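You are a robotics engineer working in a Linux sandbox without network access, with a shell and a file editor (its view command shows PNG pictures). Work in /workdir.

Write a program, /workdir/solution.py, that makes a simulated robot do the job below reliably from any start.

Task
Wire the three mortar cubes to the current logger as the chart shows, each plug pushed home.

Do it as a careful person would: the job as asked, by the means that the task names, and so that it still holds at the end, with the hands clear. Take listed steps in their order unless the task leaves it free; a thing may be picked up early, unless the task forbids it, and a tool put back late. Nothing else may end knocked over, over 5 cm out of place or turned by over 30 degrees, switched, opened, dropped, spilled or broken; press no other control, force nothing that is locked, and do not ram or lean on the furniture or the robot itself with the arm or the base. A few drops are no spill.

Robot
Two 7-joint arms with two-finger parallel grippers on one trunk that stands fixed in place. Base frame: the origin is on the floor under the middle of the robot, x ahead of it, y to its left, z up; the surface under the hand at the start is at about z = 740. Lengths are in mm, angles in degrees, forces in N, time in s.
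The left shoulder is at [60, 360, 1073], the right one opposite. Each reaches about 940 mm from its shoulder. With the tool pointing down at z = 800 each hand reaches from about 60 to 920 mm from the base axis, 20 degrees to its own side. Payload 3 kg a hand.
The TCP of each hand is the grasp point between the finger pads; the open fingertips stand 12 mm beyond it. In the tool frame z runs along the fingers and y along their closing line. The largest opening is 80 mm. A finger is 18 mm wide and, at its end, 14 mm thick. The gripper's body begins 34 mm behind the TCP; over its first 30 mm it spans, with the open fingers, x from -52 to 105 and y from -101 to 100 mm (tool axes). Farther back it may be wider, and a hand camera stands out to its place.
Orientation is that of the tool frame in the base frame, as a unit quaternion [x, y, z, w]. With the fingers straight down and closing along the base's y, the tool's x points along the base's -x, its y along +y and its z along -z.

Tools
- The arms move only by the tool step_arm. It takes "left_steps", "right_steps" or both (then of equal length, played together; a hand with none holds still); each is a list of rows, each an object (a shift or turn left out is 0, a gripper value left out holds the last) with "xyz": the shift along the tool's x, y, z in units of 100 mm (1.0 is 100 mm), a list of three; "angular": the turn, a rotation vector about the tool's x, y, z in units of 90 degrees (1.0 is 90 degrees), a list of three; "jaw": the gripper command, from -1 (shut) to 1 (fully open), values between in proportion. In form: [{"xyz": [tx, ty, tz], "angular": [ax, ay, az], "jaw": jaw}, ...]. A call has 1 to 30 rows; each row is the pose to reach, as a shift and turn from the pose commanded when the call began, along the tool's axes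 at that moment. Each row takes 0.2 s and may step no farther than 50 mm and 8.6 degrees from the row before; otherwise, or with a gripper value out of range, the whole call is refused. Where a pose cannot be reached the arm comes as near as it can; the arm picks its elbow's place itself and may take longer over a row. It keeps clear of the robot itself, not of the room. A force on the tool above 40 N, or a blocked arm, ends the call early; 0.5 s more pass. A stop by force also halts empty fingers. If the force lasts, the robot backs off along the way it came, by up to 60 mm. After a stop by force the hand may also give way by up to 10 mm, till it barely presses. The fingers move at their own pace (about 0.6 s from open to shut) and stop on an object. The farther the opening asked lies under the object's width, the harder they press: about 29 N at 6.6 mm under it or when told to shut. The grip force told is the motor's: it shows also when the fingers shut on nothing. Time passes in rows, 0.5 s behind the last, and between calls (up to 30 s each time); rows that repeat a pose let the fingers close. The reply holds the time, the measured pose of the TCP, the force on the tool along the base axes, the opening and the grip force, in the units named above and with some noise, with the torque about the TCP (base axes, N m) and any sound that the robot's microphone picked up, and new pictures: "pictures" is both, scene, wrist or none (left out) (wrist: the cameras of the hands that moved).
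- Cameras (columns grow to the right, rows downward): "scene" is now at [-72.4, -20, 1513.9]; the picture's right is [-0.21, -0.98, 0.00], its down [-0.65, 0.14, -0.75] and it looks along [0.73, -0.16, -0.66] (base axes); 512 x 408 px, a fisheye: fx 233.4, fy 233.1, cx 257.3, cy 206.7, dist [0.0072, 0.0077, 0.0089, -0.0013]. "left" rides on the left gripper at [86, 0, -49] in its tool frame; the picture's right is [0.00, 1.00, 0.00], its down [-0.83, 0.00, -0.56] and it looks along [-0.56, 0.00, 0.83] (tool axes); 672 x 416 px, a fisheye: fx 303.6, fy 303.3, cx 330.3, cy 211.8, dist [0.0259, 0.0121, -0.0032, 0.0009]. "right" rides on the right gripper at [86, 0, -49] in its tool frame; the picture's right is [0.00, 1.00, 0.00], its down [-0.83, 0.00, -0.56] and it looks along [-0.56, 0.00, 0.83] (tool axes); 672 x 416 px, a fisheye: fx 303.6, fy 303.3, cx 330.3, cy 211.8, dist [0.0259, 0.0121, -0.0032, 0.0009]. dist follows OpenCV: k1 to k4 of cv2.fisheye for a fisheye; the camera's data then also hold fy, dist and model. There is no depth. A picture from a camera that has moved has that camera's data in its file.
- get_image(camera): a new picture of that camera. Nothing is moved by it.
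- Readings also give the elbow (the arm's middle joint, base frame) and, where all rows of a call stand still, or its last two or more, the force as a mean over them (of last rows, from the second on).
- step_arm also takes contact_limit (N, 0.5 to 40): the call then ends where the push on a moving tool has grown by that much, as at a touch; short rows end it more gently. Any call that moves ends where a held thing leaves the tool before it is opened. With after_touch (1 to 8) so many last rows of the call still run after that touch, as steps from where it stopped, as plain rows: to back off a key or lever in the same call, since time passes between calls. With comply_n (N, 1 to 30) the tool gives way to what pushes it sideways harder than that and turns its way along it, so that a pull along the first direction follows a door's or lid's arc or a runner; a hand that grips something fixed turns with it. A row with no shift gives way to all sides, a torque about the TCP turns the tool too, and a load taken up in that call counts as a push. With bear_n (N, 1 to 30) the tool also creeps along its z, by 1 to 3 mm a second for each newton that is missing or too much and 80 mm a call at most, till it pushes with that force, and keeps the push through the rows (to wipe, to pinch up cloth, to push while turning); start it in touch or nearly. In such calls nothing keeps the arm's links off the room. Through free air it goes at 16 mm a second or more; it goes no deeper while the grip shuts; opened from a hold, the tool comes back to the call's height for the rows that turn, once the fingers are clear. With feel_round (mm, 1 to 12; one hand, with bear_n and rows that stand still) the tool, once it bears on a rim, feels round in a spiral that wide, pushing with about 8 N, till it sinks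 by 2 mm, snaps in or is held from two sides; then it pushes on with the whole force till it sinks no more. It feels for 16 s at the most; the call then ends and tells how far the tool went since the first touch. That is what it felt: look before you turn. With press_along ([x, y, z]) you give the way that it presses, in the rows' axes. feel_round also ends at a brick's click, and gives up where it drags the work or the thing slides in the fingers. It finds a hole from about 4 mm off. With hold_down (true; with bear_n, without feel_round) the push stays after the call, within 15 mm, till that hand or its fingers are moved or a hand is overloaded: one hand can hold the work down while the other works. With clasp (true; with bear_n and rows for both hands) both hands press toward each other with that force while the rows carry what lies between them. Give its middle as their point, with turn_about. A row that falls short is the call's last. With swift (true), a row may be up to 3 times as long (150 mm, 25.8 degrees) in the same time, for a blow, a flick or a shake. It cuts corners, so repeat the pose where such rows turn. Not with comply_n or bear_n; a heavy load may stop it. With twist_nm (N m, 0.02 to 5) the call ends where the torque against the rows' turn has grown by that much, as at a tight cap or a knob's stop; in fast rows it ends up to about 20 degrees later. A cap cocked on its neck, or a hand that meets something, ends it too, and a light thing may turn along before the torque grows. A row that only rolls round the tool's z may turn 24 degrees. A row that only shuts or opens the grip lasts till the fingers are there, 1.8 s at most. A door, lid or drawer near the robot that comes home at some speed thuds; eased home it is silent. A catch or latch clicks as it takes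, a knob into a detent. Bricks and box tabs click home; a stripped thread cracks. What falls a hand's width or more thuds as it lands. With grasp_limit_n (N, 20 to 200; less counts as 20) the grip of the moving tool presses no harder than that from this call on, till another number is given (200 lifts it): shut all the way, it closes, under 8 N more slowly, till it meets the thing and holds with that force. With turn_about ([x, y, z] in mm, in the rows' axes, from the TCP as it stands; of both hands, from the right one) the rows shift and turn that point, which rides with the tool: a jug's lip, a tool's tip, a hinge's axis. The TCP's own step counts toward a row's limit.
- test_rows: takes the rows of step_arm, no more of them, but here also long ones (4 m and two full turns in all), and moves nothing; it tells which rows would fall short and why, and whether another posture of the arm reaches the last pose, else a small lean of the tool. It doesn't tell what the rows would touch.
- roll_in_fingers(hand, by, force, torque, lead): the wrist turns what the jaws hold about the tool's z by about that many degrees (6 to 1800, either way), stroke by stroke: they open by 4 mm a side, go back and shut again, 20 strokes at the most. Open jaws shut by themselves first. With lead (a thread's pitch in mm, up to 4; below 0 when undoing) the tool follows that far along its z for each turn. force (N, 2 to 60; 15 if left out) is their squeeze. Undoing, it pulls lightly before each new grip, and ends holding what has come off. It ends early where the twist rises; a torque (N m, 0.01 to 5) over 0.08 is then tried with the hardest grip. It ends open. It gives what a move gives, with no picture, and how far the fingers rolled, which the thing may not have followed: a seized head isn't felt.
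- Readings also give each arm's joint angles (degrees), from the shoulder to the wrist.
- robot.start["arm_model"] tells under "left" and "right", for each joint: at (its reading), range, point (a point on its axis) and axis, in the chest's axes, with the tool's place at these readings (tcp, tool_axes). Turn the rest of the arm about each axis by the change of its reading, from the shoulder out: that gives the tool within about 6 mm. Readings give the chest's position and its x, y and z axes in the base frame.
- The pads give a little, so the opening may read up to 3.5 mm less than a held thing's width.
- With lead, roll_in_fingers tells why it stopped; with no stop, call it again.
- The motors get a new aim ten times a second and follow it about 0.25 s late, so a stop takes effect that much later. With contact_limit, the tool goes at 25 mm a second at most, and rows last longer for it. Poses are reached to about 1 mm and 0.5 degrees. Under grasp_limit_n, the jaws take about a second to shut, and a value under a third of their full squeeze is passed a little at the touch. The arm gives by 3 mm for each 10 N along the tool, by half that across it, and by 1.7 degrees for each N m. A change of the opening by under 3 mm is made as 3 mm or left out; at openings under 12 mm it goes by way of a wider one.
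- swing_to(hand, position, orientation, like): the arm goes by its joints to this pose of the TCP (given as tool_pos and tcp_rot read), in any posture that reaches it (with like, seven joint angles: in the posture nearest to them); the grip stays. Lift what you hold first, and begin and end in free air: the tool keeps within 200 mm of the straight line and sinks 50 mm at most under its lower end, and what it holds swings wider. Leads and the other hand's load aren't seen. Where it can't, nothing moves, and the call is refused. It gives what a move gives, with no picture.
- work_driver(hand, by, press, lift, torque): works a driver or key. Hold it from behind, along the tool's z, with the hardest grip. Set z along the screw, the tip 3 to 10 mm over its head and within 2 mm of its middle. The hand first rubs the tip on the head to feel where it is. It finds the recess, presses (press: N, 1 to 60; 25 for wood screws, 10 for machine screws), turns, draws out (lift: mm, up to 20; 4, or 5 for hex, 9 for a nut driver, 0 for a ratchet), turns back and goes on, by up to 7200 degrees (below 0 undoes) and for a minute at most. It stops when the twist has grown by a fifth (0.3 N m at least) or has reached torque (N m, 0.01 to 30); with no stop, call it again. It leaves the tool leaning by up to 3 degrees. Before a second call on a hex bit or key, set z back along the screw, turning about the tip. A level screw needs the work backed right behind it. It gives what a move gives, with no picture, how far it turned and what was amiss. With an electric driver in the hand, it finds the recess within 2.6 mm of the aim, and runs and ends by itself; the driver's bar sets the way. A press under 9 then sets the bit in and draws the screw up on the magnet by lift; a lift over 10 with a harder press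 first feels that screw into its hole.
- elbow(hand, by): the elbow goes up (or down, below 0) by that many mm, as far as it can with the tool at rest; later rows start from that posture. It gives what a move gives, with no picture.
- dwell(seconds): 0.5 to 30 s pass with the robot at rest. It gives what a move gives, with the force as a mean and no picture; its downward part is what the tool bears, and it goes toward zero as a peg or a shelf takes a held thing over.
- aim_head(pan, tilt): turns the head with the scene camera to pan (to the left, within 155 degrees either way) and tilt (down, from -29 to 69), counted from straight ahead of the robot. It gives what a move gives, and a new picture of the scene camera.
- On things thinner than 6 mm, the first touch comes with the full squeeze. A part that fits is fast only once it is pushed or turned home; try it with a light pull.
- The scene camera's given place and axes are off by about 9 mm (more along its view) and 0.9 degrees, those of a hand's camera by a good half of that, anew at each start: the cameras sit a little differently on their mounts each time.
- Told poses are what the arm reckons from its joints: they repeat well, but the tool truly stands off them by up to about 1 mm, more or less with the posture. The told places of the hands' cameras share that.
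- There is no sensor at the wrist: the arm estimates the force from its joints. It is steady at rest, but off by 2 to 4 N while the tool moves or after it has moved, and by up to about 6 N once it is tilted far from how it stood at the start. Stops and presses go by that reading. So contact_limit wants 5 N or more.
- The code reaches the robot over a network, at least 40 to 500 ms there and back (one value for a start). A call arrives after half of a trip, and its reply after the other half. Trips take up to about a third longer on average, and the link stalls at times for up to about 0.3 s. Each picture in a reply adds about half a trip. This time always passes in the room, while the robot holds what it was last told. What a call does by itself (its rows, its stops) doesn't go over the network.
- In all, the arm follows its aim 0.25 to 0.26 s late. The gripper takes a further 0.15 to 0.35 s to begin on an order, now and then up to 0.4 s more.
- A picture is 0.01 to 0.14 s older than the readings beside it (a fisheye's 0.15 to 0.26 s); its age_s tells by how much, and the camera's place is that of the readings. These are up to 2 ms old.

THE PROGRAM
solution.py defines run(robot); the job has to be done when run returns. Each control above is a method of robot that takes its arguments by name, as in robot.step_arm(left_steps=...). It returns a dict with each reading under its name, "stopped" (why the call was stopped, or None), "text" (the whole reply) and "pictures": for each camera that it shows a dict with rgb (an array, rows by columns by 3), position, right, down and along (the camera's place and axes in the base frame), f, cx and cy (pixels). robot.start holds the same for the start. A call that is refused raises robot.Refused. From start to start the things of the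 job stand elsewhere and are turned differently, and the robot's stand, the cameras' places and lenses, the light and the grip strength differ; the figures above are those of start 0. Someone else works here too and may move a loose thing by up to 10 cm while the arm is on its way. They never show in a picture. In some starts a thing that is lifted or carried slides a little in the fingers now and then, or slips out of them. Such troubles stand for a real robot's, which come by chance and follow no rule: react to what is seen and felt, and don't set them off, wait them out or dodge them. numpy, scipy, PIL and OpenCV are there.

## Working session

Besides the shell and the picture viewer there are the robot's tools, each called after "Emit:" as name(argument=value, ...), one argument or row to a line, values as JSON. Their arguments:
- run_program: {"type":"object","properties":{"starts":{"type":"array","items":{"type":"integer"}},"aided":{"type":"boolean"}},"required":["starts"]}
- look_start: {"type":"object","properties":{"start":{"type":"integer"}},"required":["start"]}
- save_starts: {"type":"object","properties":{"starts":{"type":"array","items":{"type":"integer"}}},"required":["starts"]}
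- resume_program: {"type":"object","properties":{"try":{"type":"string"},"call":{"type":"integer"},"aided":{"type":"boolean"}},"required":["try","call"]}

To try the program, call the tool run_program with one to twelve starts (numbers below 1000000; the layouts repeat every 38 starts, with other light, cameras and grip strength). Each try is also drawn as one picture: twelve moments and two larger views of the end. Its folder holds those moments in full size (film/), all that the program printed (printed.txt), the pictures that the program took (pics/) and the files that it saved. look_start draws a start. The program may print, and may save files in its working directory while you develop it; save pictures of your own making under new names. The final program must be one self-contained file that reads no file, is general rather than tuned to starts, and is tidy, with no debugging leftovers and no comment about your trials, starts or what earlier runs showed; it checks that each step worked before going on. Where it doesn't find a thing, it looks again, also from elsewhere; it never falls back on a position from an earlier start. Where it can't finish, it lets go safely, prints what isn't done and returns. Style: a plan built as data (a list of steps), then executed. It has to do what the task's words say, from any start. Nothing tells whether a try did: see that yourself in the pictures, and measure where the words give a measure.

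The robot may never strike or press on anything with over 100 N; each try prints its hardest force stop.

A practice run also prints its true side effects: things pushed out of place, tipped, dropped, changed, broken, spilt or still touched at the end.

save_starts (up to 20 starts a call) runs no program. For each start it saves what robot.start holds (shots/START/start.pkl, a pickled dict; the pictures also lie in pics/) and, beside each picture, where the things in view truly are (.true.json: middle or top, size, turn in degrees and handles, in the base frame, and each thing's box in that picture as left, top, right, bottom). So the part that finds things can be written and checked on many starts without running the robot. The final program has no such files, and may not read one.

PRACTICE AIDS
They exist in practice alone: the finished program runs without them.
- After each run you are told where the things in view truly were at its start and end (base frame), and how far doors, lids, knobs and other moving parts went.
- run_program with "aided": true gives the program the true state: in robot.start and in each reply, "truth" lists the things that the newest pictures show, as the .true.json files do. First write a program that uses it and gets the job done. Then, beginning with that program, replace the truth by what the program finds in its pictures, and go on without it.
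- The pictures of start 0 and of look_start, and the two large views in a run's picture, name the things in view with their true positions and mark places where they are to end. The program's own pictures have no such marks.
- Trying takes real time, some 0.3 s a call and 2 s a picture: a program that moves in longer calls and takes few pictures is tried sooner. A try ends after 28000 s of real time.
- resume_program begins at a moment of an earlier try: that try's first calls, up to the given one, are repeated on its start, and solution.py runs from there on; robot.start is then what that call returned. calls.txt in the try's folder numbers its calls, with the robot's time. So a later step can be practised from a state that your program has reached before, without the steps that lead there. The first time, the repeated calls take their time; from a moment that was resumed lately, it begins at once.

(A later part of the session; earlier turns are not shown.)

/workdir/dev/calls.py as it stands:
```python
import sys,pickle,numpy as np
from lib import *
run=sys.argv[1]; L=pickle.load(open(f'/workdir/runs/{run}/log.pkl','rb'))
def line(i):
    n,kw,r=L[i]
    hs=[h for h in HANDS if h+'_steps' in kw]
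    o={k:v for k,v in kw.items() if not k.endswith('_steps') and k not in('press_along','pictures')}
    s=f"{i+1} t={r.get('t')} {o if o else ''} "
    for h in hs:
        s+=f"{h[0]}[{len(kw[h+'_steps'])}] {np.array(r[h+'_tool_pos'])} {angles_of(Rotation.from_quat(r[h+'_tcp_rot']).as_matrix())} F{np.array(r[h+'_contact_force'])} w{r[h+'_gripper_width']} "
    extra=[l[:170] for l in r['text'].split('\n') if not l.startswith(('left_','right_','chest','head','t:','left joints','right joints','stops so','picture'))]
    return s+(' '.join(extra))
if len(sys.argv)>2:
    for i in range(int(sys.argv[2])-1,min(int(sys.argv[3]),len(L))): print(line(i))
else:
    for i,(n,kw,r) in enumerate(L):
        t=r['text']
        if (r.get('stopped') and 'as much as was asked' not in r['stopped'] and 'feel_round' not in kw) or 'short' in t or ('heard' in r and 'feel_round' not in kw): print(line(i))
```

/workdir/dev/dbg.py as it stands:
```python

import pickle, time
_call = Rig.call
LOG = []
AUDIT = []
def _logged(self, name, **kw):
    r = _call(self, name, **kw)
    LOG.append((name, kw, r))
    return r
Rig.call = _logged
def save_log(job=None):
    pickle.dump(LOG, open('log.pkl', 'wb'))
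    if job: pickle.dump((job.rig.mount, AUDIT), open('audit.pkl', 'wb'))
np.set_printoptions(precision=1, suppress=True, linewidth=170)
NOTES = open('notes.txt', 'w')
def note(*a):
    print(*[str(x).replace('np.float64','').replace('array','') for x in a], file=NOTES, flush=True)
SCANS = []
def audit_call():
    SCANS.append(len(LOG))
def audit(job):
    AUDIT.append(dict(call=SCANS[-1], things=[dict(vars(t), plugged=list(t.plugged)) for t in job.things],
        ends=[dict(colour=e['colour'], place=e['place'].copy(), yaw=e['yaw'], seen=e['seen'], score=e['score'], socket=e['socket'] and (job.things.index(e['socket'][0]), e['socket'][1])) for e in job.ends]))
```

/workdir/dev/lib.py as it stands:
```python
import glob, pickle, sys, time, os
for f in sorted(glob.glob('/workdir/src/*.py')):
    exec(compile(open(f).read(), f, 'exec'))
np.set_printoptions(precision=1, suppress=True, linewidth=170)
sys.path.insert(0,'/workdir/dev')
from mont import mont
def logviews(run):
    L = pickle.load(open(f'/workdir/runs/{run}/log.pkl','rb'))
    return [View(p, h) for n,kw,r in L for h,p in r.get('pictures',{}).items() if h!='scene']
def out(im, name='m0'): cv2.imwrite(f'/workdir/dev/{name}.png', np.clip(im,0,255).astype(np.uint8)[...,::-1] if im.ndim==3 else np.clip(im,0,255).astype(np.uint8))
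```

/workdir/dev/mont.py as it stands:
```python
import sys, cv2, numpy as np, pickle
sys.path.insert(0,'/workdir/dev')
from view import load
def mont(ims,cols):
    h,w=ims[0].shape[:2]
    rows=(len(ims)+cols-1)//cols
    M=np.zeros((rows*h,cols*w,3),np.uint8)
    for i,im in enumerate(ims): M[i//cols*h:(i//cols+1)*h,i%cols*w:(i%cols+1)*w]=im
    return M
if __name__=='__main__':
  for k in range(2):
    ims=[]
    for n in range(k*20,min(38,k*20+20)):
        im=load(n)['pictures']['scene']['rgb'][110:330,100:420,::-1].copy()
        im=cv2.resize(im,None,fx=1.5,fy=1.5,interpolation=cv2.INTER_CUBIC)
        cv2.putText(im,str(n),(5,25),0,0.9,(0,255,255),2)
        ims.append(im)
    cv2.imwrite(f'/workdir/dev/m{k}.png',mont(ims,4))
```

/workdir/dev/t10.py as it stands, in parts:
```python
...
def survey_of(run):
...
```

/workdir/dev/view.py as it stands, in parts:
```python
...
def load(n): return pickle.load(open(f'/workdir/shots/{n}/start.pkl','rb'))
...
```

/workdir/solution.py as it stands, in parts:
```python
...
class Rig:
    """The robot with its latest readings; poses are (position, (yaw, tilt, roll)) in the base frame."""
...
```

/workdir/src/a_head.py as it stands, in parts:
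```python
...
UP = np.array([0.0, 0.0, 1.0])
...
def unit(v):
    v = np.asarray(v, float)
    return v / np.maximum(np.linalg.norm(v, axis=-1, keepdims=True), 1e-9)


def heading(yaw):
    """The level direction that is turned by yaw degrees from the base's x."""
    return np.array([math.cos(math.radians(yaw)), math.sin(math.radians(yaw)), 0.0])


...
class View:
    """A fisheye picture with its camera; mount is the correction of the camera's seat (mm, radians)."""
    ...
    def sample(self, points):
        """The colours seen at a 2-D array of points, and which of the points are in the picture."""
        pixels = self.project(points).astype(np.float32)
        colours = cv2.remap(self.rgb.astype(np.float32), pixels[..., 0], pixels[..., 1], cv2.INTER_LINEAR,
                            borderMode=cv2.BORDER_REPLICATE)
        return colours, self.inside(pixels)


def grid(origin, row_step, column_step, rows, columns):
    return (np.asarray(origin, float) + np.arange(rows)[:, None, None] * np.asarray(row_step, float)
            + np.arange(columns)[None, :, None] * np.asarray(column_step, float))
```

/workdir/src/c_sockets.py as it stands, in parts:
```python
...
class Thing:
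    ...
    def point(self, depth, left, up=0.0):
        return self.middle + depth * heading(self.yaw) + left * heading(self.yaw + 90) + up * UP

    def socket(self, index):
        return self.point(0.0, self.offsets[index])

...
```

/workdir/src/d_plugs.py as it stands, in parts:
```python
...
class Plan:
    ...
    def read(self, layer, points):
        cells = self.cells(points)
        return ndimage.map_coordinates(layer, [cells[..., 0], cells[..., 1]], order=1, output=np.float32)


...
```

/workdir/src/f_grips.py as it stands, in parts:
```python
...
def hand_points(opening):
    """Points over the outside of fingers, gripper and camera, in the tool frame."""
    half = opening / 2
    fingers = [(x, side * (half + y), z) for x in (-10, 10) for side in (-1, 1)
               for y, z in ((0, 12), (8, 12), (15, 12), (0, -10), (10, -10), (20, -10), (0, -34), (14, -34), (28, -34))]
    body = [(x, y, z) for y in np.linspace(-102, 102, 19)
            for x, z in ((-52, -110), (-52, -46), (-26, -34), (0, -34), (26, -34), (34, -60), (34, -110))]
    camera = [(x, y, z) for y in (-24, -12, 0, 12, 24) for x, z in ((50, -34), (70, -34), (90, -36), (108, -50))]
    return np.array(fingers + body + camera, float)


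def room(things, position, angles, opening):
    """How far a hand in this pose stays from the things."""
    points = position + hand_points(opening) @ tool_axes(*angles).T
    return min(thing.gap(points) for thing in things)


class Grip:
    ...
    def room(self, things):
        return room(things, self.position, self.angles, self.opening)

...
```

View /workdir/dev/m0.png

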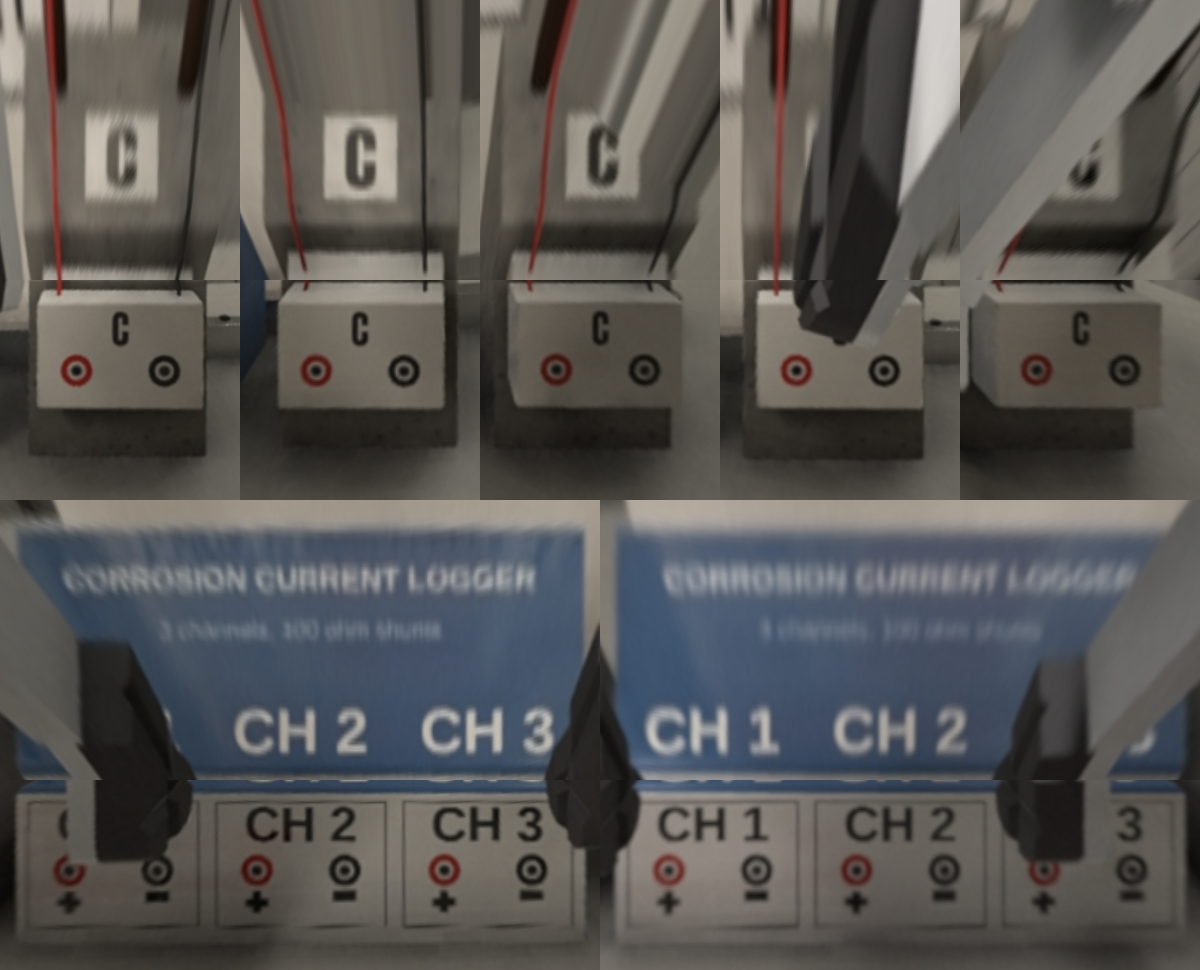

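```bash
cd /workdir/dev; python3 - <<'E'
import pickle,glob,re,collections
c=collections.Counter()
for f in glob.glob('/workdir/runs/01[01]_*/log.pkl'):
    L=pickle.load(open(f,'rb'))
    for n,kw,r in L:
        for l in r['text'].split('\n'):
            if not l.startswith(('left_','right_','chest','head','t:','left joints','right joints','stops so','picture')):
                c[re.sub(r'-?\d+\.?\d*','N',l)[:260]]+=1
for k,v in c.most_common(): print(v,k)
E
python3 -c "
import json
d=json.load(open('/workdir/shots/0/pics/000_scene.true.json'))
print(str(d)[:1500])"
```

```text
193 stopped in row N (right hand): the force on the tool changed by as much as was asked; the commanded pose now lies on the row's line, as far along as the tool got
129 stopped in row N (left hand): the force on the tool changed by as much as was asked; the commanded pose now lies on the row's line, as far along as the tool got
108 hardest press of base, trunk or arm so far: N N
64 heard: snap
51 stopped in row N (right hand): the force on the tool passed its limit at N N (the readings are from after the stop); the commanded pose is now the measured one
47 the right tool went since the first touch: [N, N, N]
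38 the left tool went since the first touch: [N, N, N]
34 stopped in row N (left hand): it sank and bears again, or is held from two sides; the commanded pose is now the measured one
34 stopped in row N (right hand): it sank and bears again, or is held from two sides; the commanded pose is now the measured one
23 stopped in row N (left hand): the force on the tool passed its limit at N N (the readings are from after the stop); the commanded pose is now the measured one
14 the right forearm leant on something, up to N N
11 left hand out of reach, approached as far as the arm can: row N (row N: the arm is stretched; short by N mm and N degrees)
6 stopped in row N (right hand): the arm was blocked (forearm on something outside); the commanded pose is now the measured one
6 stopped in row N (right hand): the arm was blocked; the commanded pose is now the measured one
2 heard: thud
1 stopped (right hand): the arm was blocked; the commanded pose is now the measured one
1 heard: thud, thud
1 right hand out of reach, approached as far as the arm can: row N (row N: the arm is stretched; short by N mm and N degrees)
{'time_s': 0.0, 'things': [{'name': 'red lead', 'centre': [423.0, 198.0, 742.0], 'corners': [[418.0, 36.0, 746.0], [458.0, 40.0, 746.0], [424.0, 342.0, 742.0], [395.0, 339.0, 742.0]], 'top_z': 746.0, 'box': [140, 264, 217, 296]}, {'name': 'red plug', 'centre': [421.0, 4.0, 746.0], 'size': [11.0, 11.0, 48.0], 'yaw': 6.0, 'tilt': 90, 'foot_top_z': [740.0, 751.0]}, {'name': 'red plug', 'centre': [461.0, 8.0, 746.0], 'size': [11.0, 11.0, 48.0], 'yaw': 6.0, 'tilt': 90, 'foot_top_z': [740.0, 751.0]}, {'name': 'black lead', 'centre': [524.0, 205.0, 742.0], 'corners': [[513.0, 44.0, 746.0], [553.0, 46.0, 746.0], [528.0, 350.0, 742.0], [501.0, 349.0, 742.0]], 'top_z': 746.0, 'box':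 [142, 248, 212, 273]}, {'name': 'black plug', 'centre': [515.0, 12.0, 746.0], 'size': [11.0, 11.0, 48.0], 'yaw': 3.0, 'tilt': 90, 'foot_top_z': [740.0, 751.0]}, {'name': 'black plug', 'centre': [555.0, 14.0, 746.0], 'size': [11.0, 11.0, 48.0], 'yaw': 3.0, 'tilt': 90, 'foot_top_z': [740.0, 751.0]}, {'name': 'red lead', 'centre': [624.0, 194.0, 742.0], 'corners': [[618.0, 42.0, 746.0], [657.0, 31.0, 746.0], [620.0, 336.0, 742.0], [591.0, 335.0, 742.0]], 'top_z': 746.0, 'box': [148, 231, 212, 256]}, {'name': 'red plug', 'centre': [610.0, 11.0, 746.0], 'size': [11.0, 11.0, 48.0], 'yaw': -14.0, 'tilt': 90, 'foot_top_z': [740.0, 751.0]}, {'name': 'red plug', 'centre': [648.0, 1.0, 746.0], 'size': [11.0, 11.0, 48.0], 'yaw': -14.0, 'tilt': 90, 'foot_top_z': [740.0, 751.0]}, {'name': 'black lead', 'centre': [537.0, 
```

```bash
cd /workdir/dev; cat > t13.py <<'E'
from t10 import *
import copy
for s in range(12):
    L,V,T=survey_of(f'008_start{s}')
    rail=max(T[0].middle[0]+26, max(t.middle[0] for t in T))
    out_=f'{s:2d} '+' '.join(f'({t.middle[0]-rail:.0f},{t.middle[1]-T[0].middle[1]:.0f},{t.yaw:.0f})' for t in T)+'\n    '
    for t,n in zip(T,'LABC'):
        oth=[o for o in T if o is not t]
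        gap=rail-t.middle[0]-(0 if t.is_logger else 50*abs(math.sin(math.radians(t.yaw))))
        for i in range(len(t.offsets)):
            r=[]
            for go in (0,max(gap,0)):
                for tilt in (10,22):
                    p=t.socket(i)+(go-19)*heading(t.yaw)
                    r.append(room(oth,p,(t.yaw,tilt,0),24))
            if min(r)<3: out_+=f'{n}{i}:{np.round(r).astype(int)} '
    print(out_)
E
python3 t13.py
```

```text
 0 (-26,0,1) (-55,345,2) (-20,229,-3) (-43,-222,3)
    L0:[-3  5 -9 -9] L1:[ 8 16  1  2] L4:[-4  2 -5 -4] L5:[ -6 -11 -22 -16] A0:[17 25  1  4] A1:[17 25  1  4] B0:[-17  -6 -18 -10] B1:[-2 -3 -6 -1] 
 1 (-26,0,1) (-23,363,-6) (-13,218,2) (-14,-232,7)
    L0:[-3  7 -8  0] L1:[ 5  7 -6  5] L5:[ -3   5  -6 -12] A1:[16 24  2  8] B0:[0 4 0 4] 
 2 (-26,0,-1) (-57,354,-1) (-17,222,3) (-51,-219,-4)
    L0:[ -3   5  -6 -12] L1:[ 8 10  1  2] L4:[-3  2 -3 -3] L5:[ -6 -12 -21 -13] A1:[19 27  2  6] B0:[ -9  -4 -17  -9] B1:[2 2 1 2] 
 3 (-26,0,-2) (-44,349,2) (-32,234,-11) (-34,-236,-5)
    L0:[ -8 -10 -19 -12] L1:[ 3  5 -1  1] L5:[-3  4 -7 -8] A0:[15 23 -1  3] A1:[ 5 13 -8 -4] B0:[ -9  -4 -19 -11] B1:[-1  3 -3 -3] 
 4 (-26,0,0) (-49,345,0) (-80,221,2) (-26,-234,0)
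    L0:[-28 -18 -29 -23] L1:[-2 -1 -2 -1] L5:[-1  6 -5 -7] A0:[-2  1 -7 -8] A1:[ -6  -1 -29 -23] B0:[ 17  25 -17  -6] B1:[17 25 -2  1] 
 5 (-26,0,-3) (-68,339,11) (-6,223,-1) (-41,-230,-13)
    L0:[-3  5 -9 -8] L1:[12 12  2  2] L5:[-3  5 -6 -7] A1:[17 27  1  4] B0:[-18 -10 -20 -12] B1:[-6  0 -7 -4] 
 6 (-26,0,-1) (-50,344,17) (-20,219,-3) (-50,-219,-22)
    L0:[ -3   4  -6 -10] L1:[ 2  7 -6  1] L5:[ -9 -12 -19 -11] A1:[-1  3 -9 -7] B0:[ -7  -4 -10 -11] C0:[14 12  9  2] 
 7 (-26,0,1) (-19,353,11) (-40,232,-8) (-48,-238,2)
    L0:[-12  -6 -16  -8] L1:[ 3  5 -1  1] L5:[ -7  -6 -23 -20] A0:[-3  0  0 -1] A1:[-17  -8 -20 -12] B0:[ 3 11 -4  3] 
 8 (-26,0,-1) (-67,353,22) (-23,211,8) (-30,-228,-8)
    L0:[-4  4 -7 -9] L1:[ 2  4 -6  1] L5:[-3  4 -7 -9] A1:[ 0  3 -4 -3] B0:[ 0  3 -5 -3] 
 9 (-26,0,-0) (-25,354,-0) (-55,211,10) (-56,-239,3)
    L0:[ -8  -7 -29 -21] L1:[-4  0 -4 -5] L5:[ -8  -2 -24 -21] A0:[7 8 3 4] A1:[ -8  -3 -21 -13] B0:[15 23  0  8] 
10 (-26,0,-2) (-37,337,21) (-12,223,-4) (-4,-222,2)
    L0:[ -4   4  -7 -12] L1:[ 5 11 -3  1] L4:[10 15  2  9] L5:[ 3 15 -4  4] A0:[2 6 4 7] A1:[ 1  4 -9 -6] B0:[ -7  -6 -15  -6] B1:[ 6  4 -1  5] 
11 (-26,0,-0) (-57,341,9) (-46,225,0) (-79,-235,2)
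    L0:[ -7 -12 -22 -14] L1:[2 1 2 1] L5:[-23 -20 -27 -22] A0:[ 0  5 -3  1] A1:[  0   4 -18 -11] B0:[  0   4 -18 -11] B1:[ 0  4 -3  1] 
```

```bash
cd /workdir; python3 -c "
import cv2
for n in ('05_368s','06_571s'):
    im=cv2.imread('runs/010_start0/film/'+n+'.png'); print(im.shape)
"; cat runs/010_start0/printed.txt; ls runs/010_start0/pics | head -5; cat dev/e5.py | head -40
```

```text
(400, 640, 3)
(400, 640, 3)
all six leads are plugged home
000_left.json
000_left.png
000_right.json
000_right.png
000_scene.json
KEY={0: [523.4, 188.5, 1079.9], 19: [534.5, 208.9, 1047.3], 31: [548.3, 211.1, 1026.7], 4: [548.1, 276.5, 1100.7], 26: [602.6, 251.0, 1078.8]}

def run(robot):
    rig = Rig(robot)
    s=min(KEY,key=lambda k:np.linalg.norm(np.array(KEY[k])-robot.start['left_tool_pos']))
    def st(tag, h):
        r = rig.state
        note(tag, 't', r['t'], rig.position(h), angles_of(rig.axes(h)), 'F', rig.force(h), 'w', rig.width(h), [l[:200] for l in r['text'].split('\n') if not l.startswith(('left_','right_','chest','head','t:','left joints','right joints'))])
    if s in (31,4,26):
        for i in range(6): rig.call('dwell',seconds=30)
        return
    if s==19:
        h='right'; m=np.array([691.7,-242,800.]); yaw=-30.7
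        for k in range(3):
            n=heading(yaw); p=m-n*22+UP*5
            rig.go({h:[(p-30*n+100*UP,(yaw,20,0)),(p,None)]},opening=0,look=True); st('at',h)
            rig.press(h,n,20,15); st('pressed',h)
            rig.move(h,rest=1); st('rest',h)
            rig.shift(h,-n*20,step=10); st('back',h)
            v=rig.look({h:(m+[-90,0,70],(0,0,0))},opening=80)[0]
            R=[r for r in find_rings(v)]
            Q=[v.meet(r['pixel'],UP*800,UP) for r in R]; Q=sorted([q for q in Q if abs(q[1]-m[1])<60],key=lambda q:-q[1]); note(Q)
            m=(Q[0]+Q[1])/2; yaw=yaw_of(Q[0]-Q[1])-90; note(m,yaw)
        # drag back
        p=m+heading(yaw)*65+UP*62
        rig.go({h:[(p+UP*60-[40,0,0],(0,10,0)),(p+UP*40,None),(p,None)]},opening=0,look=True); st('over',h)
        rig.press(h,-UP,22,8); st('down',h)
        rig.shift(h,np.array([-25.,0,0]),step=3,bear_n=22,press_along=(-UP@rig.aim[h][1]).tolist()); st('dragged',h)
        rig.shift(h,UP*40,step=10)
        v=rig.look({h:(m+[-110,0,70],(0,0,0))},opening=80)[0]
        note([v.meet(r['pixel'],UP*800,UP) for r in find_rings(v)])
        save_log(); return
    h='right'
    m=np.array([690.5,-78,785.]); n=heading(1)
    rig.go({'left':[((450,380,1000),(0,0,0))],h:[(m-50*n+100*UP,(0,20,0)),(m-22*n,None)]},opening=0); st('at',h)
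    rig.press(h,n,25,15); st('pressed',h)
    rig.shift(h,-n*20,step=10); st('back',h)
    for yaw,tilt,d in ((0,0,70),(0,10,60),(0,20,55),(-90,10,125),(90,10,125)):
        p=np.array([709.-d,-85,762])
        rig.go({h:[(rig.position(h)+UP*110-n*20,None),(p+UP*110,(yaw,tilt,0)),(p,None)]},step=30)
```

View /workdir/runs/010_start0/film.png

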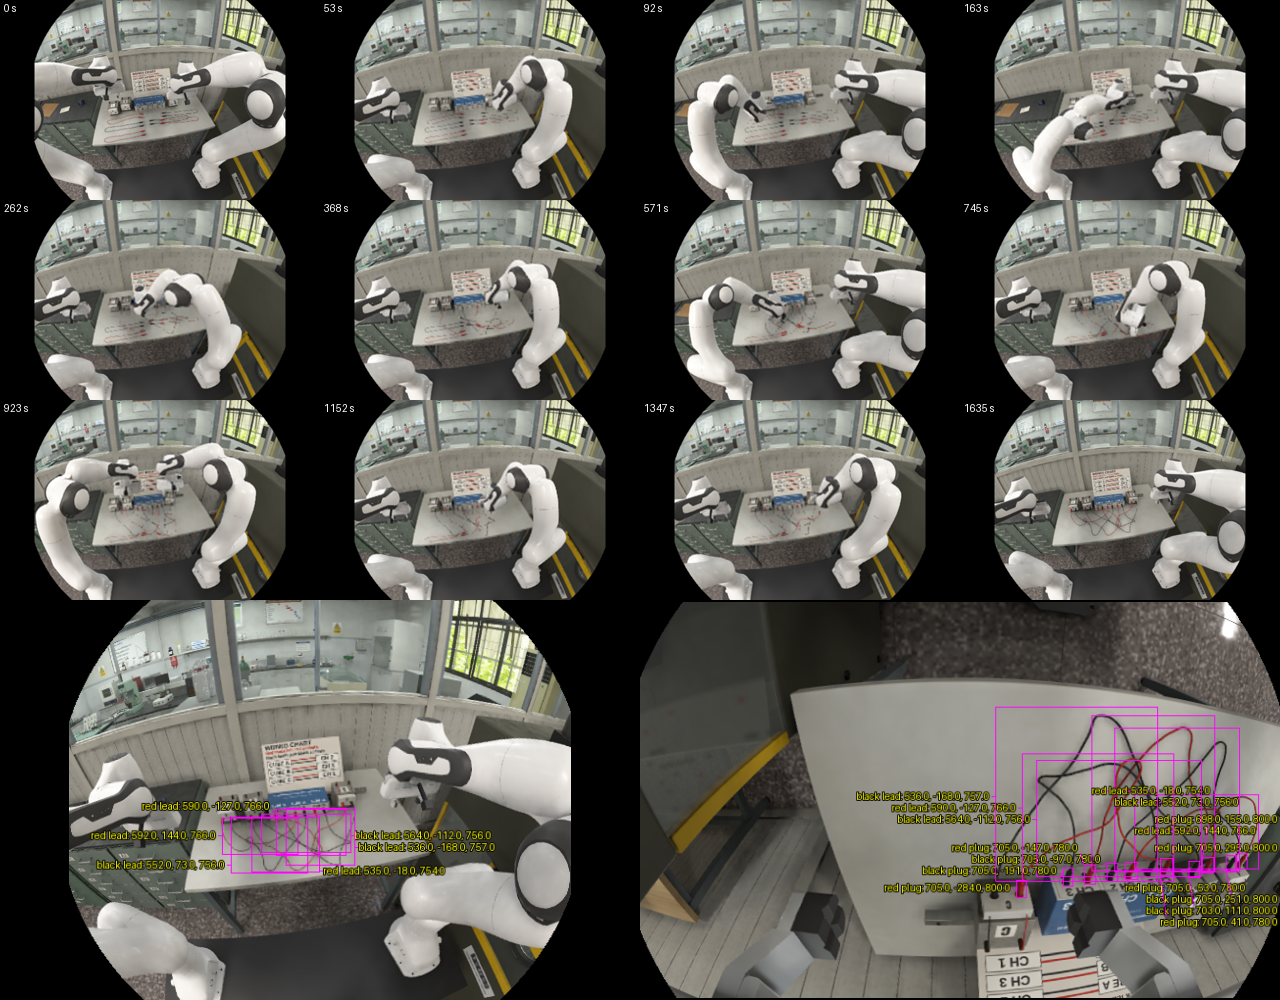

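```bash
cd /workdir; cat > dev/x2.py <<'E'

def run(robot):
    rig = Rig(robot)
    rig.go({'left':[((470,230,1060),(-90,50,0))],'right':[((470,-90,1040),(90,0,0))]},opening=30.0,look=True)
    rig.go({'left':[(None,None)],'right':[((470,-110,1040),(0,0,0))]},look=True)
    rig.go({'left':[(None,None)],'right':[((470,-110,1060),(90,60,0))]},look=True)
    save_log()
E
cat src/*.py dev/dbg.py dev/x2.py > solution.py
```

```text
(no output)
```

Emit:
run_program(
  starts=[0],
)

```text
start 0: the program ran to its end; ended at 12 s after 3 calls; force stops 0; side effects: none; picture: runs/012_start0/film.png
truly, at the start (base frame, mm): red lead middle [423.0, 198.0, 742.0]; red plug middle [421.0, 4.0, 746.0], turned 6.0 degrees; red plug middle [461.0, 8.0, 746.0], turned 6.0 degrees; black lead middle [524.0, 205.0, 742.0]; black plug middle [515.0, 12.0, 746.0], turned 3.0 degrees; black plug middle [555.0, 14.0, 746.0], turned 3.0 degrees; red lead middle [624.0, 194.0, 742.0]; red plug middle [610.0, 11.0, 746.0], turned -14.0 degrees; red plug middle [648.0, 1.0, 746.0], turned -14.0 degrees; black lead middle [537.0, -249.0, 742.0]; black plug middle [520.0, -56.0, 746.0], turned -1.0 degrees; black plug middle [560.0, -56.0, 746.0], turned 0.0 degrees; red lead middle [512.0, -339.0, 743.0]; red plug middle [509.0, -145.0, 746.0], turned -5.0 degrees; red plug middle [549.0, -149.0, 746.0], turned -5.0 degrees; black lead middle [598.0, -373.0, 742.0]
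truly, at the end (base frame, mm): red lead middle [423.0, 198.0, 742.0]; red plug middle [421.0, 4.0, 746.0], turned 6.0 degrees; red plug middle [461.0, 8.0, 746.0], turned 6.0 degrees; black lead middle [524.0, 205.0, 742.0]; black plug middle [515.0, 12.0, 746.0], turned 3.0 degrees; black plug middle [555.0, 14.0, 746.0], turned 3.0 degrees; red lead middle [624.0, 194.0, 742.0]; red plug middle [610.0, 11.0, 746.0], turned -14.0 degrees; red plug middle [648.0, 1.0, 746.0], turned -14.0 degrees; black lead middle [537.0, -249.0, 742.0]; black plug middle [520.0, -56.0, 746.0], turned -1.0 degrees; black plug middle [560.0, -56.0, 746.0], turned 0.0 degrees; red lead middle [512.0, -339.0, 743.0]; red plug middle [509.0, -145.0, 746.0], turned -5.0 degrees; red plug middle [549.0, -149.0, 746.0], turned -5.0 degrees; black lead middle [598.0, -373.0, 742.0]
```

```bash
cd /workdir/dev; cat > t14.py <<'E'
from lib import *
L=pickle.load(open('/workdir/runs/012_start0/log.pkl','rb'))
ims=[]
for k,(n,kw,r) in enumerate(L):
    v=View(r['pictures']['left'],'left'); p=np.array(r['right_tool_pos']); A=Rotation.from_quat(r['right_tcp_rot']).as_matrix()
    if k==0: g=grid(p+A@(-26,-130,-170),A[:,2]/2,A[:,1]/2,400,520)
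    if k==1: g=grid(p+A@(-130,0,-170),A[:,2]/2,A[:,0]/2,400,520)
    if k==2: g=grid(p+A@(-100,-130,-36),A[:,0]/2,A[:,1]/2,400,520)
    im=np.clip(v.sample(g)[0],0,255).astype(np.uint8)
    im[::100,::4]=(255,255,0); im[::4,60::100]=(255,255,0)
    ims.append(im)
out(np.vstack([np.hstack(ims),np.hstack([cv2.resize(np.ascontiguousarray(r['pictures']['left']['rgb'][::-1,::-1]),(520,322)) for n,kw,r in L])]))
E
python3 t14.py
```

```text
(no output)
```

View /workdir/dev/m0.png

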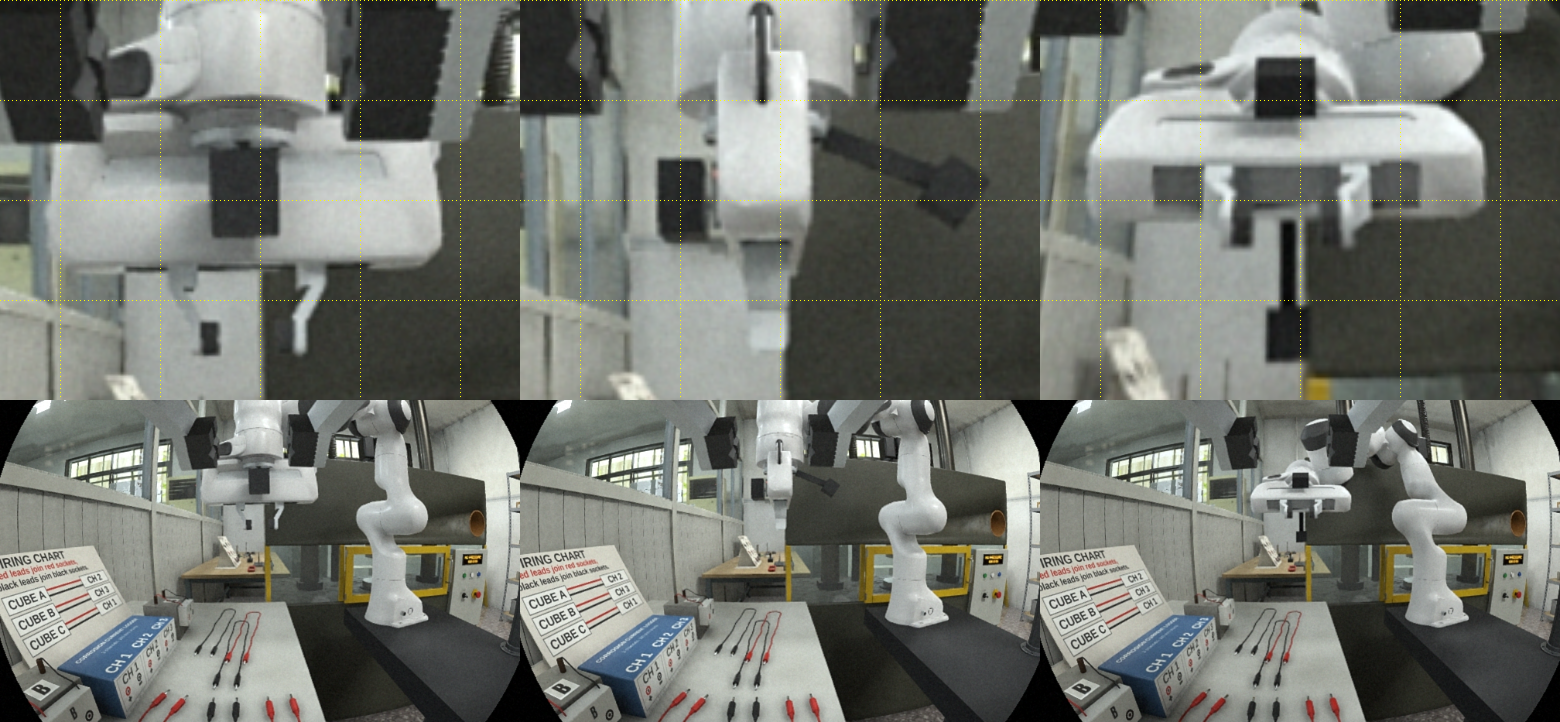

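```bash
cd /workdir; python3 - <<'E'
import re
p='src/f_grips.py'; s=open(p).read()
old=s[s.index('    body = [(x, y, z) for y in np.linspace'):s.index('def room(')]
new='''    body = [(side * x, y, z) for y in np.linspace(-102, 102, 19) for side in (-1, 1)
            for x, z in ((7, -35), (21, -35), (24, -55), (26, -75), (28, -100))]
    fittings = [(x, y, z) for y in (-17, -6, 6, 17)
                for x, z in ((-52, -90), (-52, -70), (-52, -49), (-36, -49), (70, -40), (90, -36), (108, -50))]
    return np.array(fingers + body + fittings, float)


'''
s=s.replace(old,new); open(p,'w').write(s)
E
cd dev; python3 t13.py; python3 - <<'E'
from t10 import *
L,V,T=survey_of('008_start3')
ims=[]
for t in T[1:]:
  for v in sorted([V(i,h) for i in range(1,7) for h in 'lr'],key=lambda v:-abs(unit(v.position-t.middle)@heading(t.yaw+90)))[:2]:
    s=np.sign((v.position-t.middle)@heading(t.yaw+90))
    im=np.clip(v.sample(grid(t.point(-20,30*s,90),-UP/2,heading(t.yaw)/2,300,320))[0],0,255).astype(np.uint8)
    im[20::40,::4]=(255,255,0); im[::4,::40]=(255,255,0); ims.append(im)
out(mont(ims,3))
E
```

```text
 0 (-26,0,1) (-55,345,2) (-20,229,-3) (-43,-222,3)
    L0:[ 12  20 -12  -5] L4:[ 6  9 -4 -4] L5:[ -8 -10 -19 -11] A0:[40 48  0  3] A1:[36 38 -2  3] B0:[-4 -4 -7 -8] B1:[-3 -2 -5 -5] 
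 1 (-26,0,1) (-23,363,-6) (-13,218,2) (-14,-232,7)
    L0:[23 31 -3  5] L5:[ 7 14 -8 -9] B0:[ 1  3 -2  3] 
 2 (-26,0,-1) (-57,354,-1) (-17,222,3) (-51,-219,-4)
    L0:[ 8 17 -9 -9] L4:[ 7  7 -3 -3] L5:[-11  -7 -16  -8] A1:[41 48  2  5] B0:[-3 -1 -4 -7] B1:[2 3 1 2] 
 3 (-26,0,-2) (-44,349,2) (-32,234,-11) (-34,-236,-5)
    L0:[-12  -5 -16  -9] L5:[  6  14  -6 -12] A0:[20 28  0  0] A1:[10 18 -4 -3] B0:[-4 -3 -7 -8] B1:[-2 -1 -5 -4] 
 4 (-26,0,0) (-49,345,0) (-80,221,2) (-26,-234,0)
    L0:[-21 -16 -26 -24] L1:[-1 -2 -1 -2] L5:[  5  13  -8 -12] A0:[-2  5 -8 -8] A1:[ -2  -2 -26 -18] B0:[34 38 -4 -5] B1:[37 45 -2  0] 
 5 (-26,0,-3) (-68,339,11) (-6,223,-1) (-41,-230,-13)
    L0:[ 14  23 -12  -3] L5:[  2  10 -10 -11] A1:[42 45 -1  3] B0:[ -9 -12 -15 -11] B1:[-5 -5 -5 -5] 
 6 (-26,0,-1) (-50,344,17) (-20,219,-3) (-50,-219,-22)
    L0:[  6  14  -7 -11] L5:[-11  -8 -14  -9] A1:[-1  6 -6 -4] B0:[-4 -3 -7 -9] 
 7 (-26,0,1) (-19,353,11) (-40,232,-8) (-48,-238,2)
    L0:[ -9  -1 -11 -12] L5:[ -9 -11 -23 -15] A0:[-1  1 -1 -2] A1:[-6 -7 -8 -9] B0:[ 8 16 -3 -3] 
 8 (-26,0,-1) (-67,353,22) (-23,211,8) (-30,-228,-8)
    L0:[  3  12  -9 -12] L1:[10 18 -1  0] L5:[  5  13  -7 -12] A1:[ 0  6 -7 -8] B0:[-1  2 -3 -3] 
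 9 (-26,0,-0) (-25,354,-0) (-55,211,10) (-56,-239,3)
    L0:[-12 -11 -24 -18] L1:[ 1  1 -6 -6] L5:[-12  -7 -24 -20] A1:[ -5  -5 -10  -8] 
10 (-26,0,-2) (-37,337,21) (-12,223,-4) (-4,-222,2)
    L0:[ 9 17 -9 -8] A0:[ 3 11  2  5] A1:[-2  3 -4 -2] B0:[-4 -2 -4 -8] B1:[ 0  3  1 -1] 
11 (-26,0,-0) (-57,341,9) (-46,225,0) (-79,-235,2)
    L0:[ -9  -8 -17  -9] L1:[ 9 13  1  1] L5:[-23 -15 -25 -26] A0:[ 2 10 -5  0] A1:[ 0  3 -7 -8] B0:[ 0  3 -7 -8] B1:[ 0  8 -5  0] 
```

View /workdir/dev/m0.png

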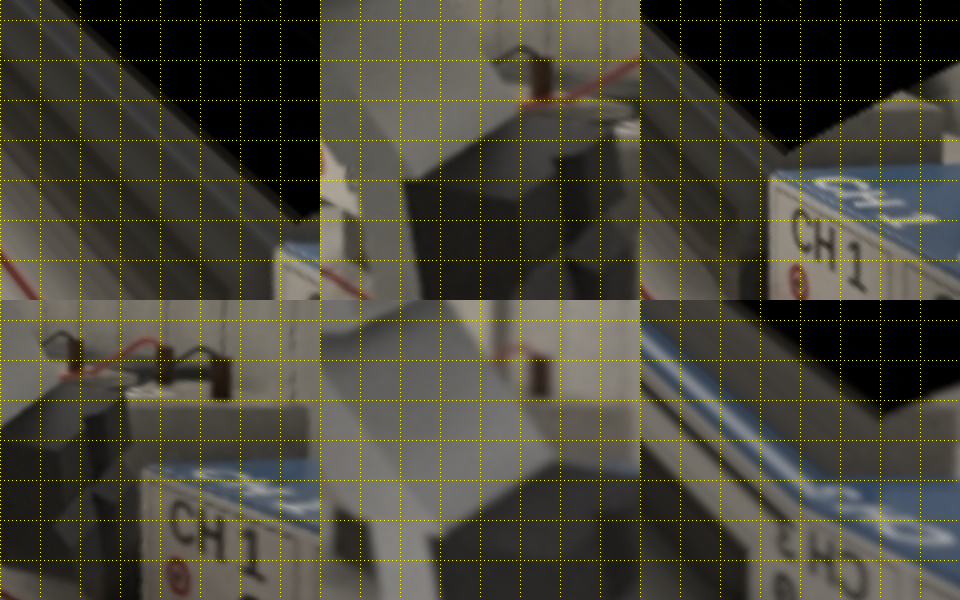

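```bash
cd /workdir/dev; sed -i 's/p=t.socket(i)+(go-19)\*heading(t.yaw)/p=t.socket(i)+(go-20)*heading(t.yaw)+8*UP/' t13.py; python3 t13.py
```

```text
 0 (-26,0,1) (-55,345,2) (-20,229,-3) (-43,-222,3)
    L0:[ 13  20 -11  -4] L4:[ 7  9 -4 -4] L5:[ -9  -9 -14 -10] B0:[ 3  0 -4 -5] B1:[ 4  1  1 -3] 
 1 (-26,0,1) (-23,363,-6) (-13,218,2) (-14,-232,7)
    L0:[24 32 -2  6] L5:[ 8 15 -9 -8] 
 2 (-26,0,-1) (-57,354,-1) (-17,222,3) (-51,-219,-4)
    L0:[  9  18 -10  -8] L4:[ 7  8 -3 -3] L5:[-11  -6 -14  -7] B0:[5 4 2 1] 
 3 (-26,0,-2) (-44,349,2) (-32,234,-11) (-34,-236,-5)
    L0:[-12  -4 -15 -10] L5:[  7  15  -6 -10] B0:[ 3  3 -2 -5] B1:[5 5 1 0] 
 4 (-26,0,0) (-49,345,0) (-80,221,2) (-26,-234,0)
    L0:[-13 -11 -25 -16] L1:[-1 -1 -1 -1] L5:[ 6 14 -7 -8] A0:[ 6  6 -2 -4] A1:[  4   6 -25 -17] B0:[35 39  3  1] 
 5 (-26,0,-3) (-68,339,11) (-6,223,-1) (-41,-230,-13)
    L0:[ 15  24 -11  -2] L5:[ 3 11 -9 -9] B0:[ -8  -5 -14  -6] B1:[ 2 -2  1 -1] 
 6 (-26,0,-1) (-50,344,17) (-20,219,-3) (-50,-219,-22)
    L0:[ 7 15 -8 -9] L5:[-11  -7 -14 -10] A1:[ 7 10  2 -1] B0:[ 3  4  0 -1] 
 7 (-26,0,1) (-19,353,11) (-40,232,-8) (-48,-238,2)
    L0:[ -8  -1 -10 -12] L5:[ -8 -10 -15 -13] A0:[ 2  4  2 -1] A1:[ 1 -1  0 -3] 
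 8 (-26,0,-1) (-67,353,22) (-23,211,8) (-30,-228,-8)
    L0:[  4  13  -8 -10] L1:[11 19 -1  0] L5:[  6  14  -6 -10] A1:[ 8 10  1 -2] 
 9 (-26,0,-0) (-25,354,-0) (-55,211,10) (-56,-239,3)
    L0:[-11 -11 -16 -14] L1:[ 0  1 -5 -6] L5:[-12  -8 -16 -14] A1:[ 1  3 -3 -7] 
10 (-26,0,-2) (-37,337,21) (-12,223,-4) (-4,-222,2)
    L0:[ 10  18 -10  -7] A1:[6 6 4 0] B0:[4 1 1 0] 
11 (-26,0,-0) (-57,341,9) (-46,225,0) (-79,-235,2)
    L0:[-10  -7 -15  -8] L1:[10 13  1  1] L5:[-15 -13 -21 -18] A0:[ 8 11  1  0] A1:[ 8 11 -2 -5] B0:[ 7 11 -1 -5] B1:[ 8 11  1  0] 
```

```bash
cd /workdir/dev; for s in 0 1 2 5 7 10; do echo $s $(grep -o "choice [a-z]*" ../runs/010_start$s/notes.txt | sort | uniq -c | tr '\n' ' ') high $(grep -c "rise 3.8" ../runs/010_start$s/notes.txt); done; python3 - <<'E'
from lib import *
ims=[]
for s in (2,7):
    L=pickle.load(open(f'/workdir/runs/010_start{s}/log.pkl','rb')); mount,A=pickle.load(open(f'/workdir/runs/010_start{s}/audit.pkl','rb'))
    a=A[0]; r=L[a['call']-1][2]; c=a['things'][0]['middle']
    hs=[]
    for h,y in (('left',480),('right',0)):
        v=View(r['pictures'][h],h,mount[h]); hs.append(v.sample(grid((c[0]+30,c[1]+y,742),(-1.25,0,0),(0,-1.25,0),380,384))[0])
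    ims.append(np.hstack(hs))
out(np.vstack(ims))
E
grep -n -i -B6 -A6 "thud\|SETBACK" ../runs/010_start2/notes.txt | cut -c1-160 | head -50; python3 calls.py 010_start2 | cut -c1-220 | head
```

```text
0 5 choice cable 20 choice plug 4 choice rake high 5
1 13 choice plug 3 choice rake high 5
2 3 choice backward 1 choice cable 14 choice plug 5 choice rake high 3
5 2 choice cable 12 choice plug 3 choice rake high 3
7 1 choice backward 3 choice cable 12 choice plug 4 choice rake high 2
10 3 choice cable 9 choice plug 3 choice rake high 3
43- straighten right [23.8, 22.3, -16.0, 97.1, 8.4, 79.1, 5.1] [10.2, 22.0, -0.3, 96.6, 3.0, 79.4, 8.8] [ 0.3 -0.4 -0.3] None
44-plug black 10 [ 591.4 -157. ] 108 seen True -> the logger 1 t 276.8 call 108
45- inspect 0.79 off [0.4 1.1 0. ] -0.5
46- choice plug right cost 0.21 trouble 0.04 tilt 10.0 yaw 107
47- hover 0.81 [2.1 0.8 0. ] -1.0
48- touch 0.6 rise 0.0 opening 22.0 width 13.7
49:SETBACK a plug could not be taken call 118
50-plug black 10 [ 593.5 -157.4] 110 seen True -> the logger 1 t 308.2 call 120
51- inspect 0.77 off [0.5 1.5 0. ] 0.0
52- choice plug right cost 0.78 trouble 0.21 tilt 10.0 yaw 111
53- hover 0.83 [1.2 1.1 0. ] -1.0
54- touch 0.4 rise 3.8 opening 22.0 width 13.7
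55:SETBACK a plug could not be taken call 130
56-plug black 10 [ 596.4 -157. ] 113 seen True -> the logger 1 t 339.9 call 132
57- inspect 0.77 off [-0.5  1.1  0. ] 0.0
58- choice backward left cost 1.1 trouble 0.08 tilt 10.0 yaw -67
59- hover 0.83 [-1.2  0.1  0. ] -0.5
60- touch 0.3 rise 0.0 opening 22.0 width 13.7
61:SETBACK a plug could not be taken call 143
62-plug black 10 [ 598.1 -156.7] 116 seen True -> the logger 1 t 374.4 call 145
63- inspect 0.74 off [1.3 1.3 0. ] -1.5
64- choice plug right cost 1.05 trouble 0.08 tilt 10.0 yaw 114
65- hover 0.77 [1.8 1.8 0. ] 0.0
66- touch 0.4 rise 0.0 opening 22.0 width 13.7
67:SETBACK a plug could not be taken call 155
68-plug black 10 [ 599.8 -157.2] 117 seen True -> the logger 1 t 406.3 call 157
69- inspect 0.75 off [1.  1.5 0. ] -1.0
70- choice plug right cost 1.38 trouble 0.0 tilt 10.0 yaw 116
71- hover 0.76 [1.8 1.5 0. ] -0.5
72- touch 0.5 rise 0.0 opening 22.0 width 14.1
73:SETBACK a plug could not be taken call 167
74- straighten right [-6.5, 23.0, 18.9, 96.7, -3.7, 79.2, 13.1] [9.9, 21.9, -0.1, 96.8, 3.2, 79.1, 8.4] [ 0.   0.  -0.1] None
75-plug black 10 [ 601.8 -156.1] 118 seen True -> the logger 1 t 441.3 call 170
76- inspect 0.75 off [-0.5  0.4  0. ] -1.5
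77- choice backward left cost 1.5 trouble 0.08 tilt 10.0 yaw -63
78- hover 0.81 [-1.5 -0.1  0. ] 1.0
79- touch 0.3 rise 0.0 opening 22.0 width 13.7
80:SETBACK a plug could not be taken call 181
81-plug black 10 [ 604.3 -155.3] 119 seen True -> the logger 1 t 476.6 call 183
82- straighten left [13.2, -41.2, -18.6, 156.1, -13.5, 64.3, 4.8] [-6.6, -39.2, -0.2, 156.5, -0.2, 62.5, -6.7] [ 0.1  0.1 -0.4] None
83- inspect 0.72 off [-0.3  0.9  0. ] -1.0
84- choice backward left cost 2.04 trouble 0.22 tilt 10.0 yaw -62
85- hover 0.8 [-0.6  0.3  0. ] 0.0
86- touch 0.3 rise 3.8 opening 22.0 width 10.0
--
164- choice cable right cost 1.39 trouble 0.12 tilt 4.0 yaw 57
165- draw out 49 touch 0.7 width 2.6
166- lay down (([ 464.1, -310. ,  745.5]), 57) 1.19
167- straighten left [11.3, 32.7, 17.0, 81.6, -1.2, 82.9, 27.7] [24.7, 31.6, -0.5, 81.7, 7.5, 83.1, 22.1] [-0.5  0.3  0.3] None
168- straighten right [3.0, 33.3, 15.7, 80.3, -3.1, 84.8, 18.1] [14.8, 32.3, 0.0, 80.5, 4.7, 84.8, 13.6] [-0.2  0.   0.1] None
356 t=909.2  r[8] [ 464.  -310.3  815.7] [57.1  4.  -0.3] F[0.4 0.6 1.3] w2.6 heard: thud, thud
361 t=917.5  r[4] [ 463.4 -310.2  805.8] [57.1  3.9 -0.3] F[-0.3  0.2  0.9] w22.6 heard: thud
```

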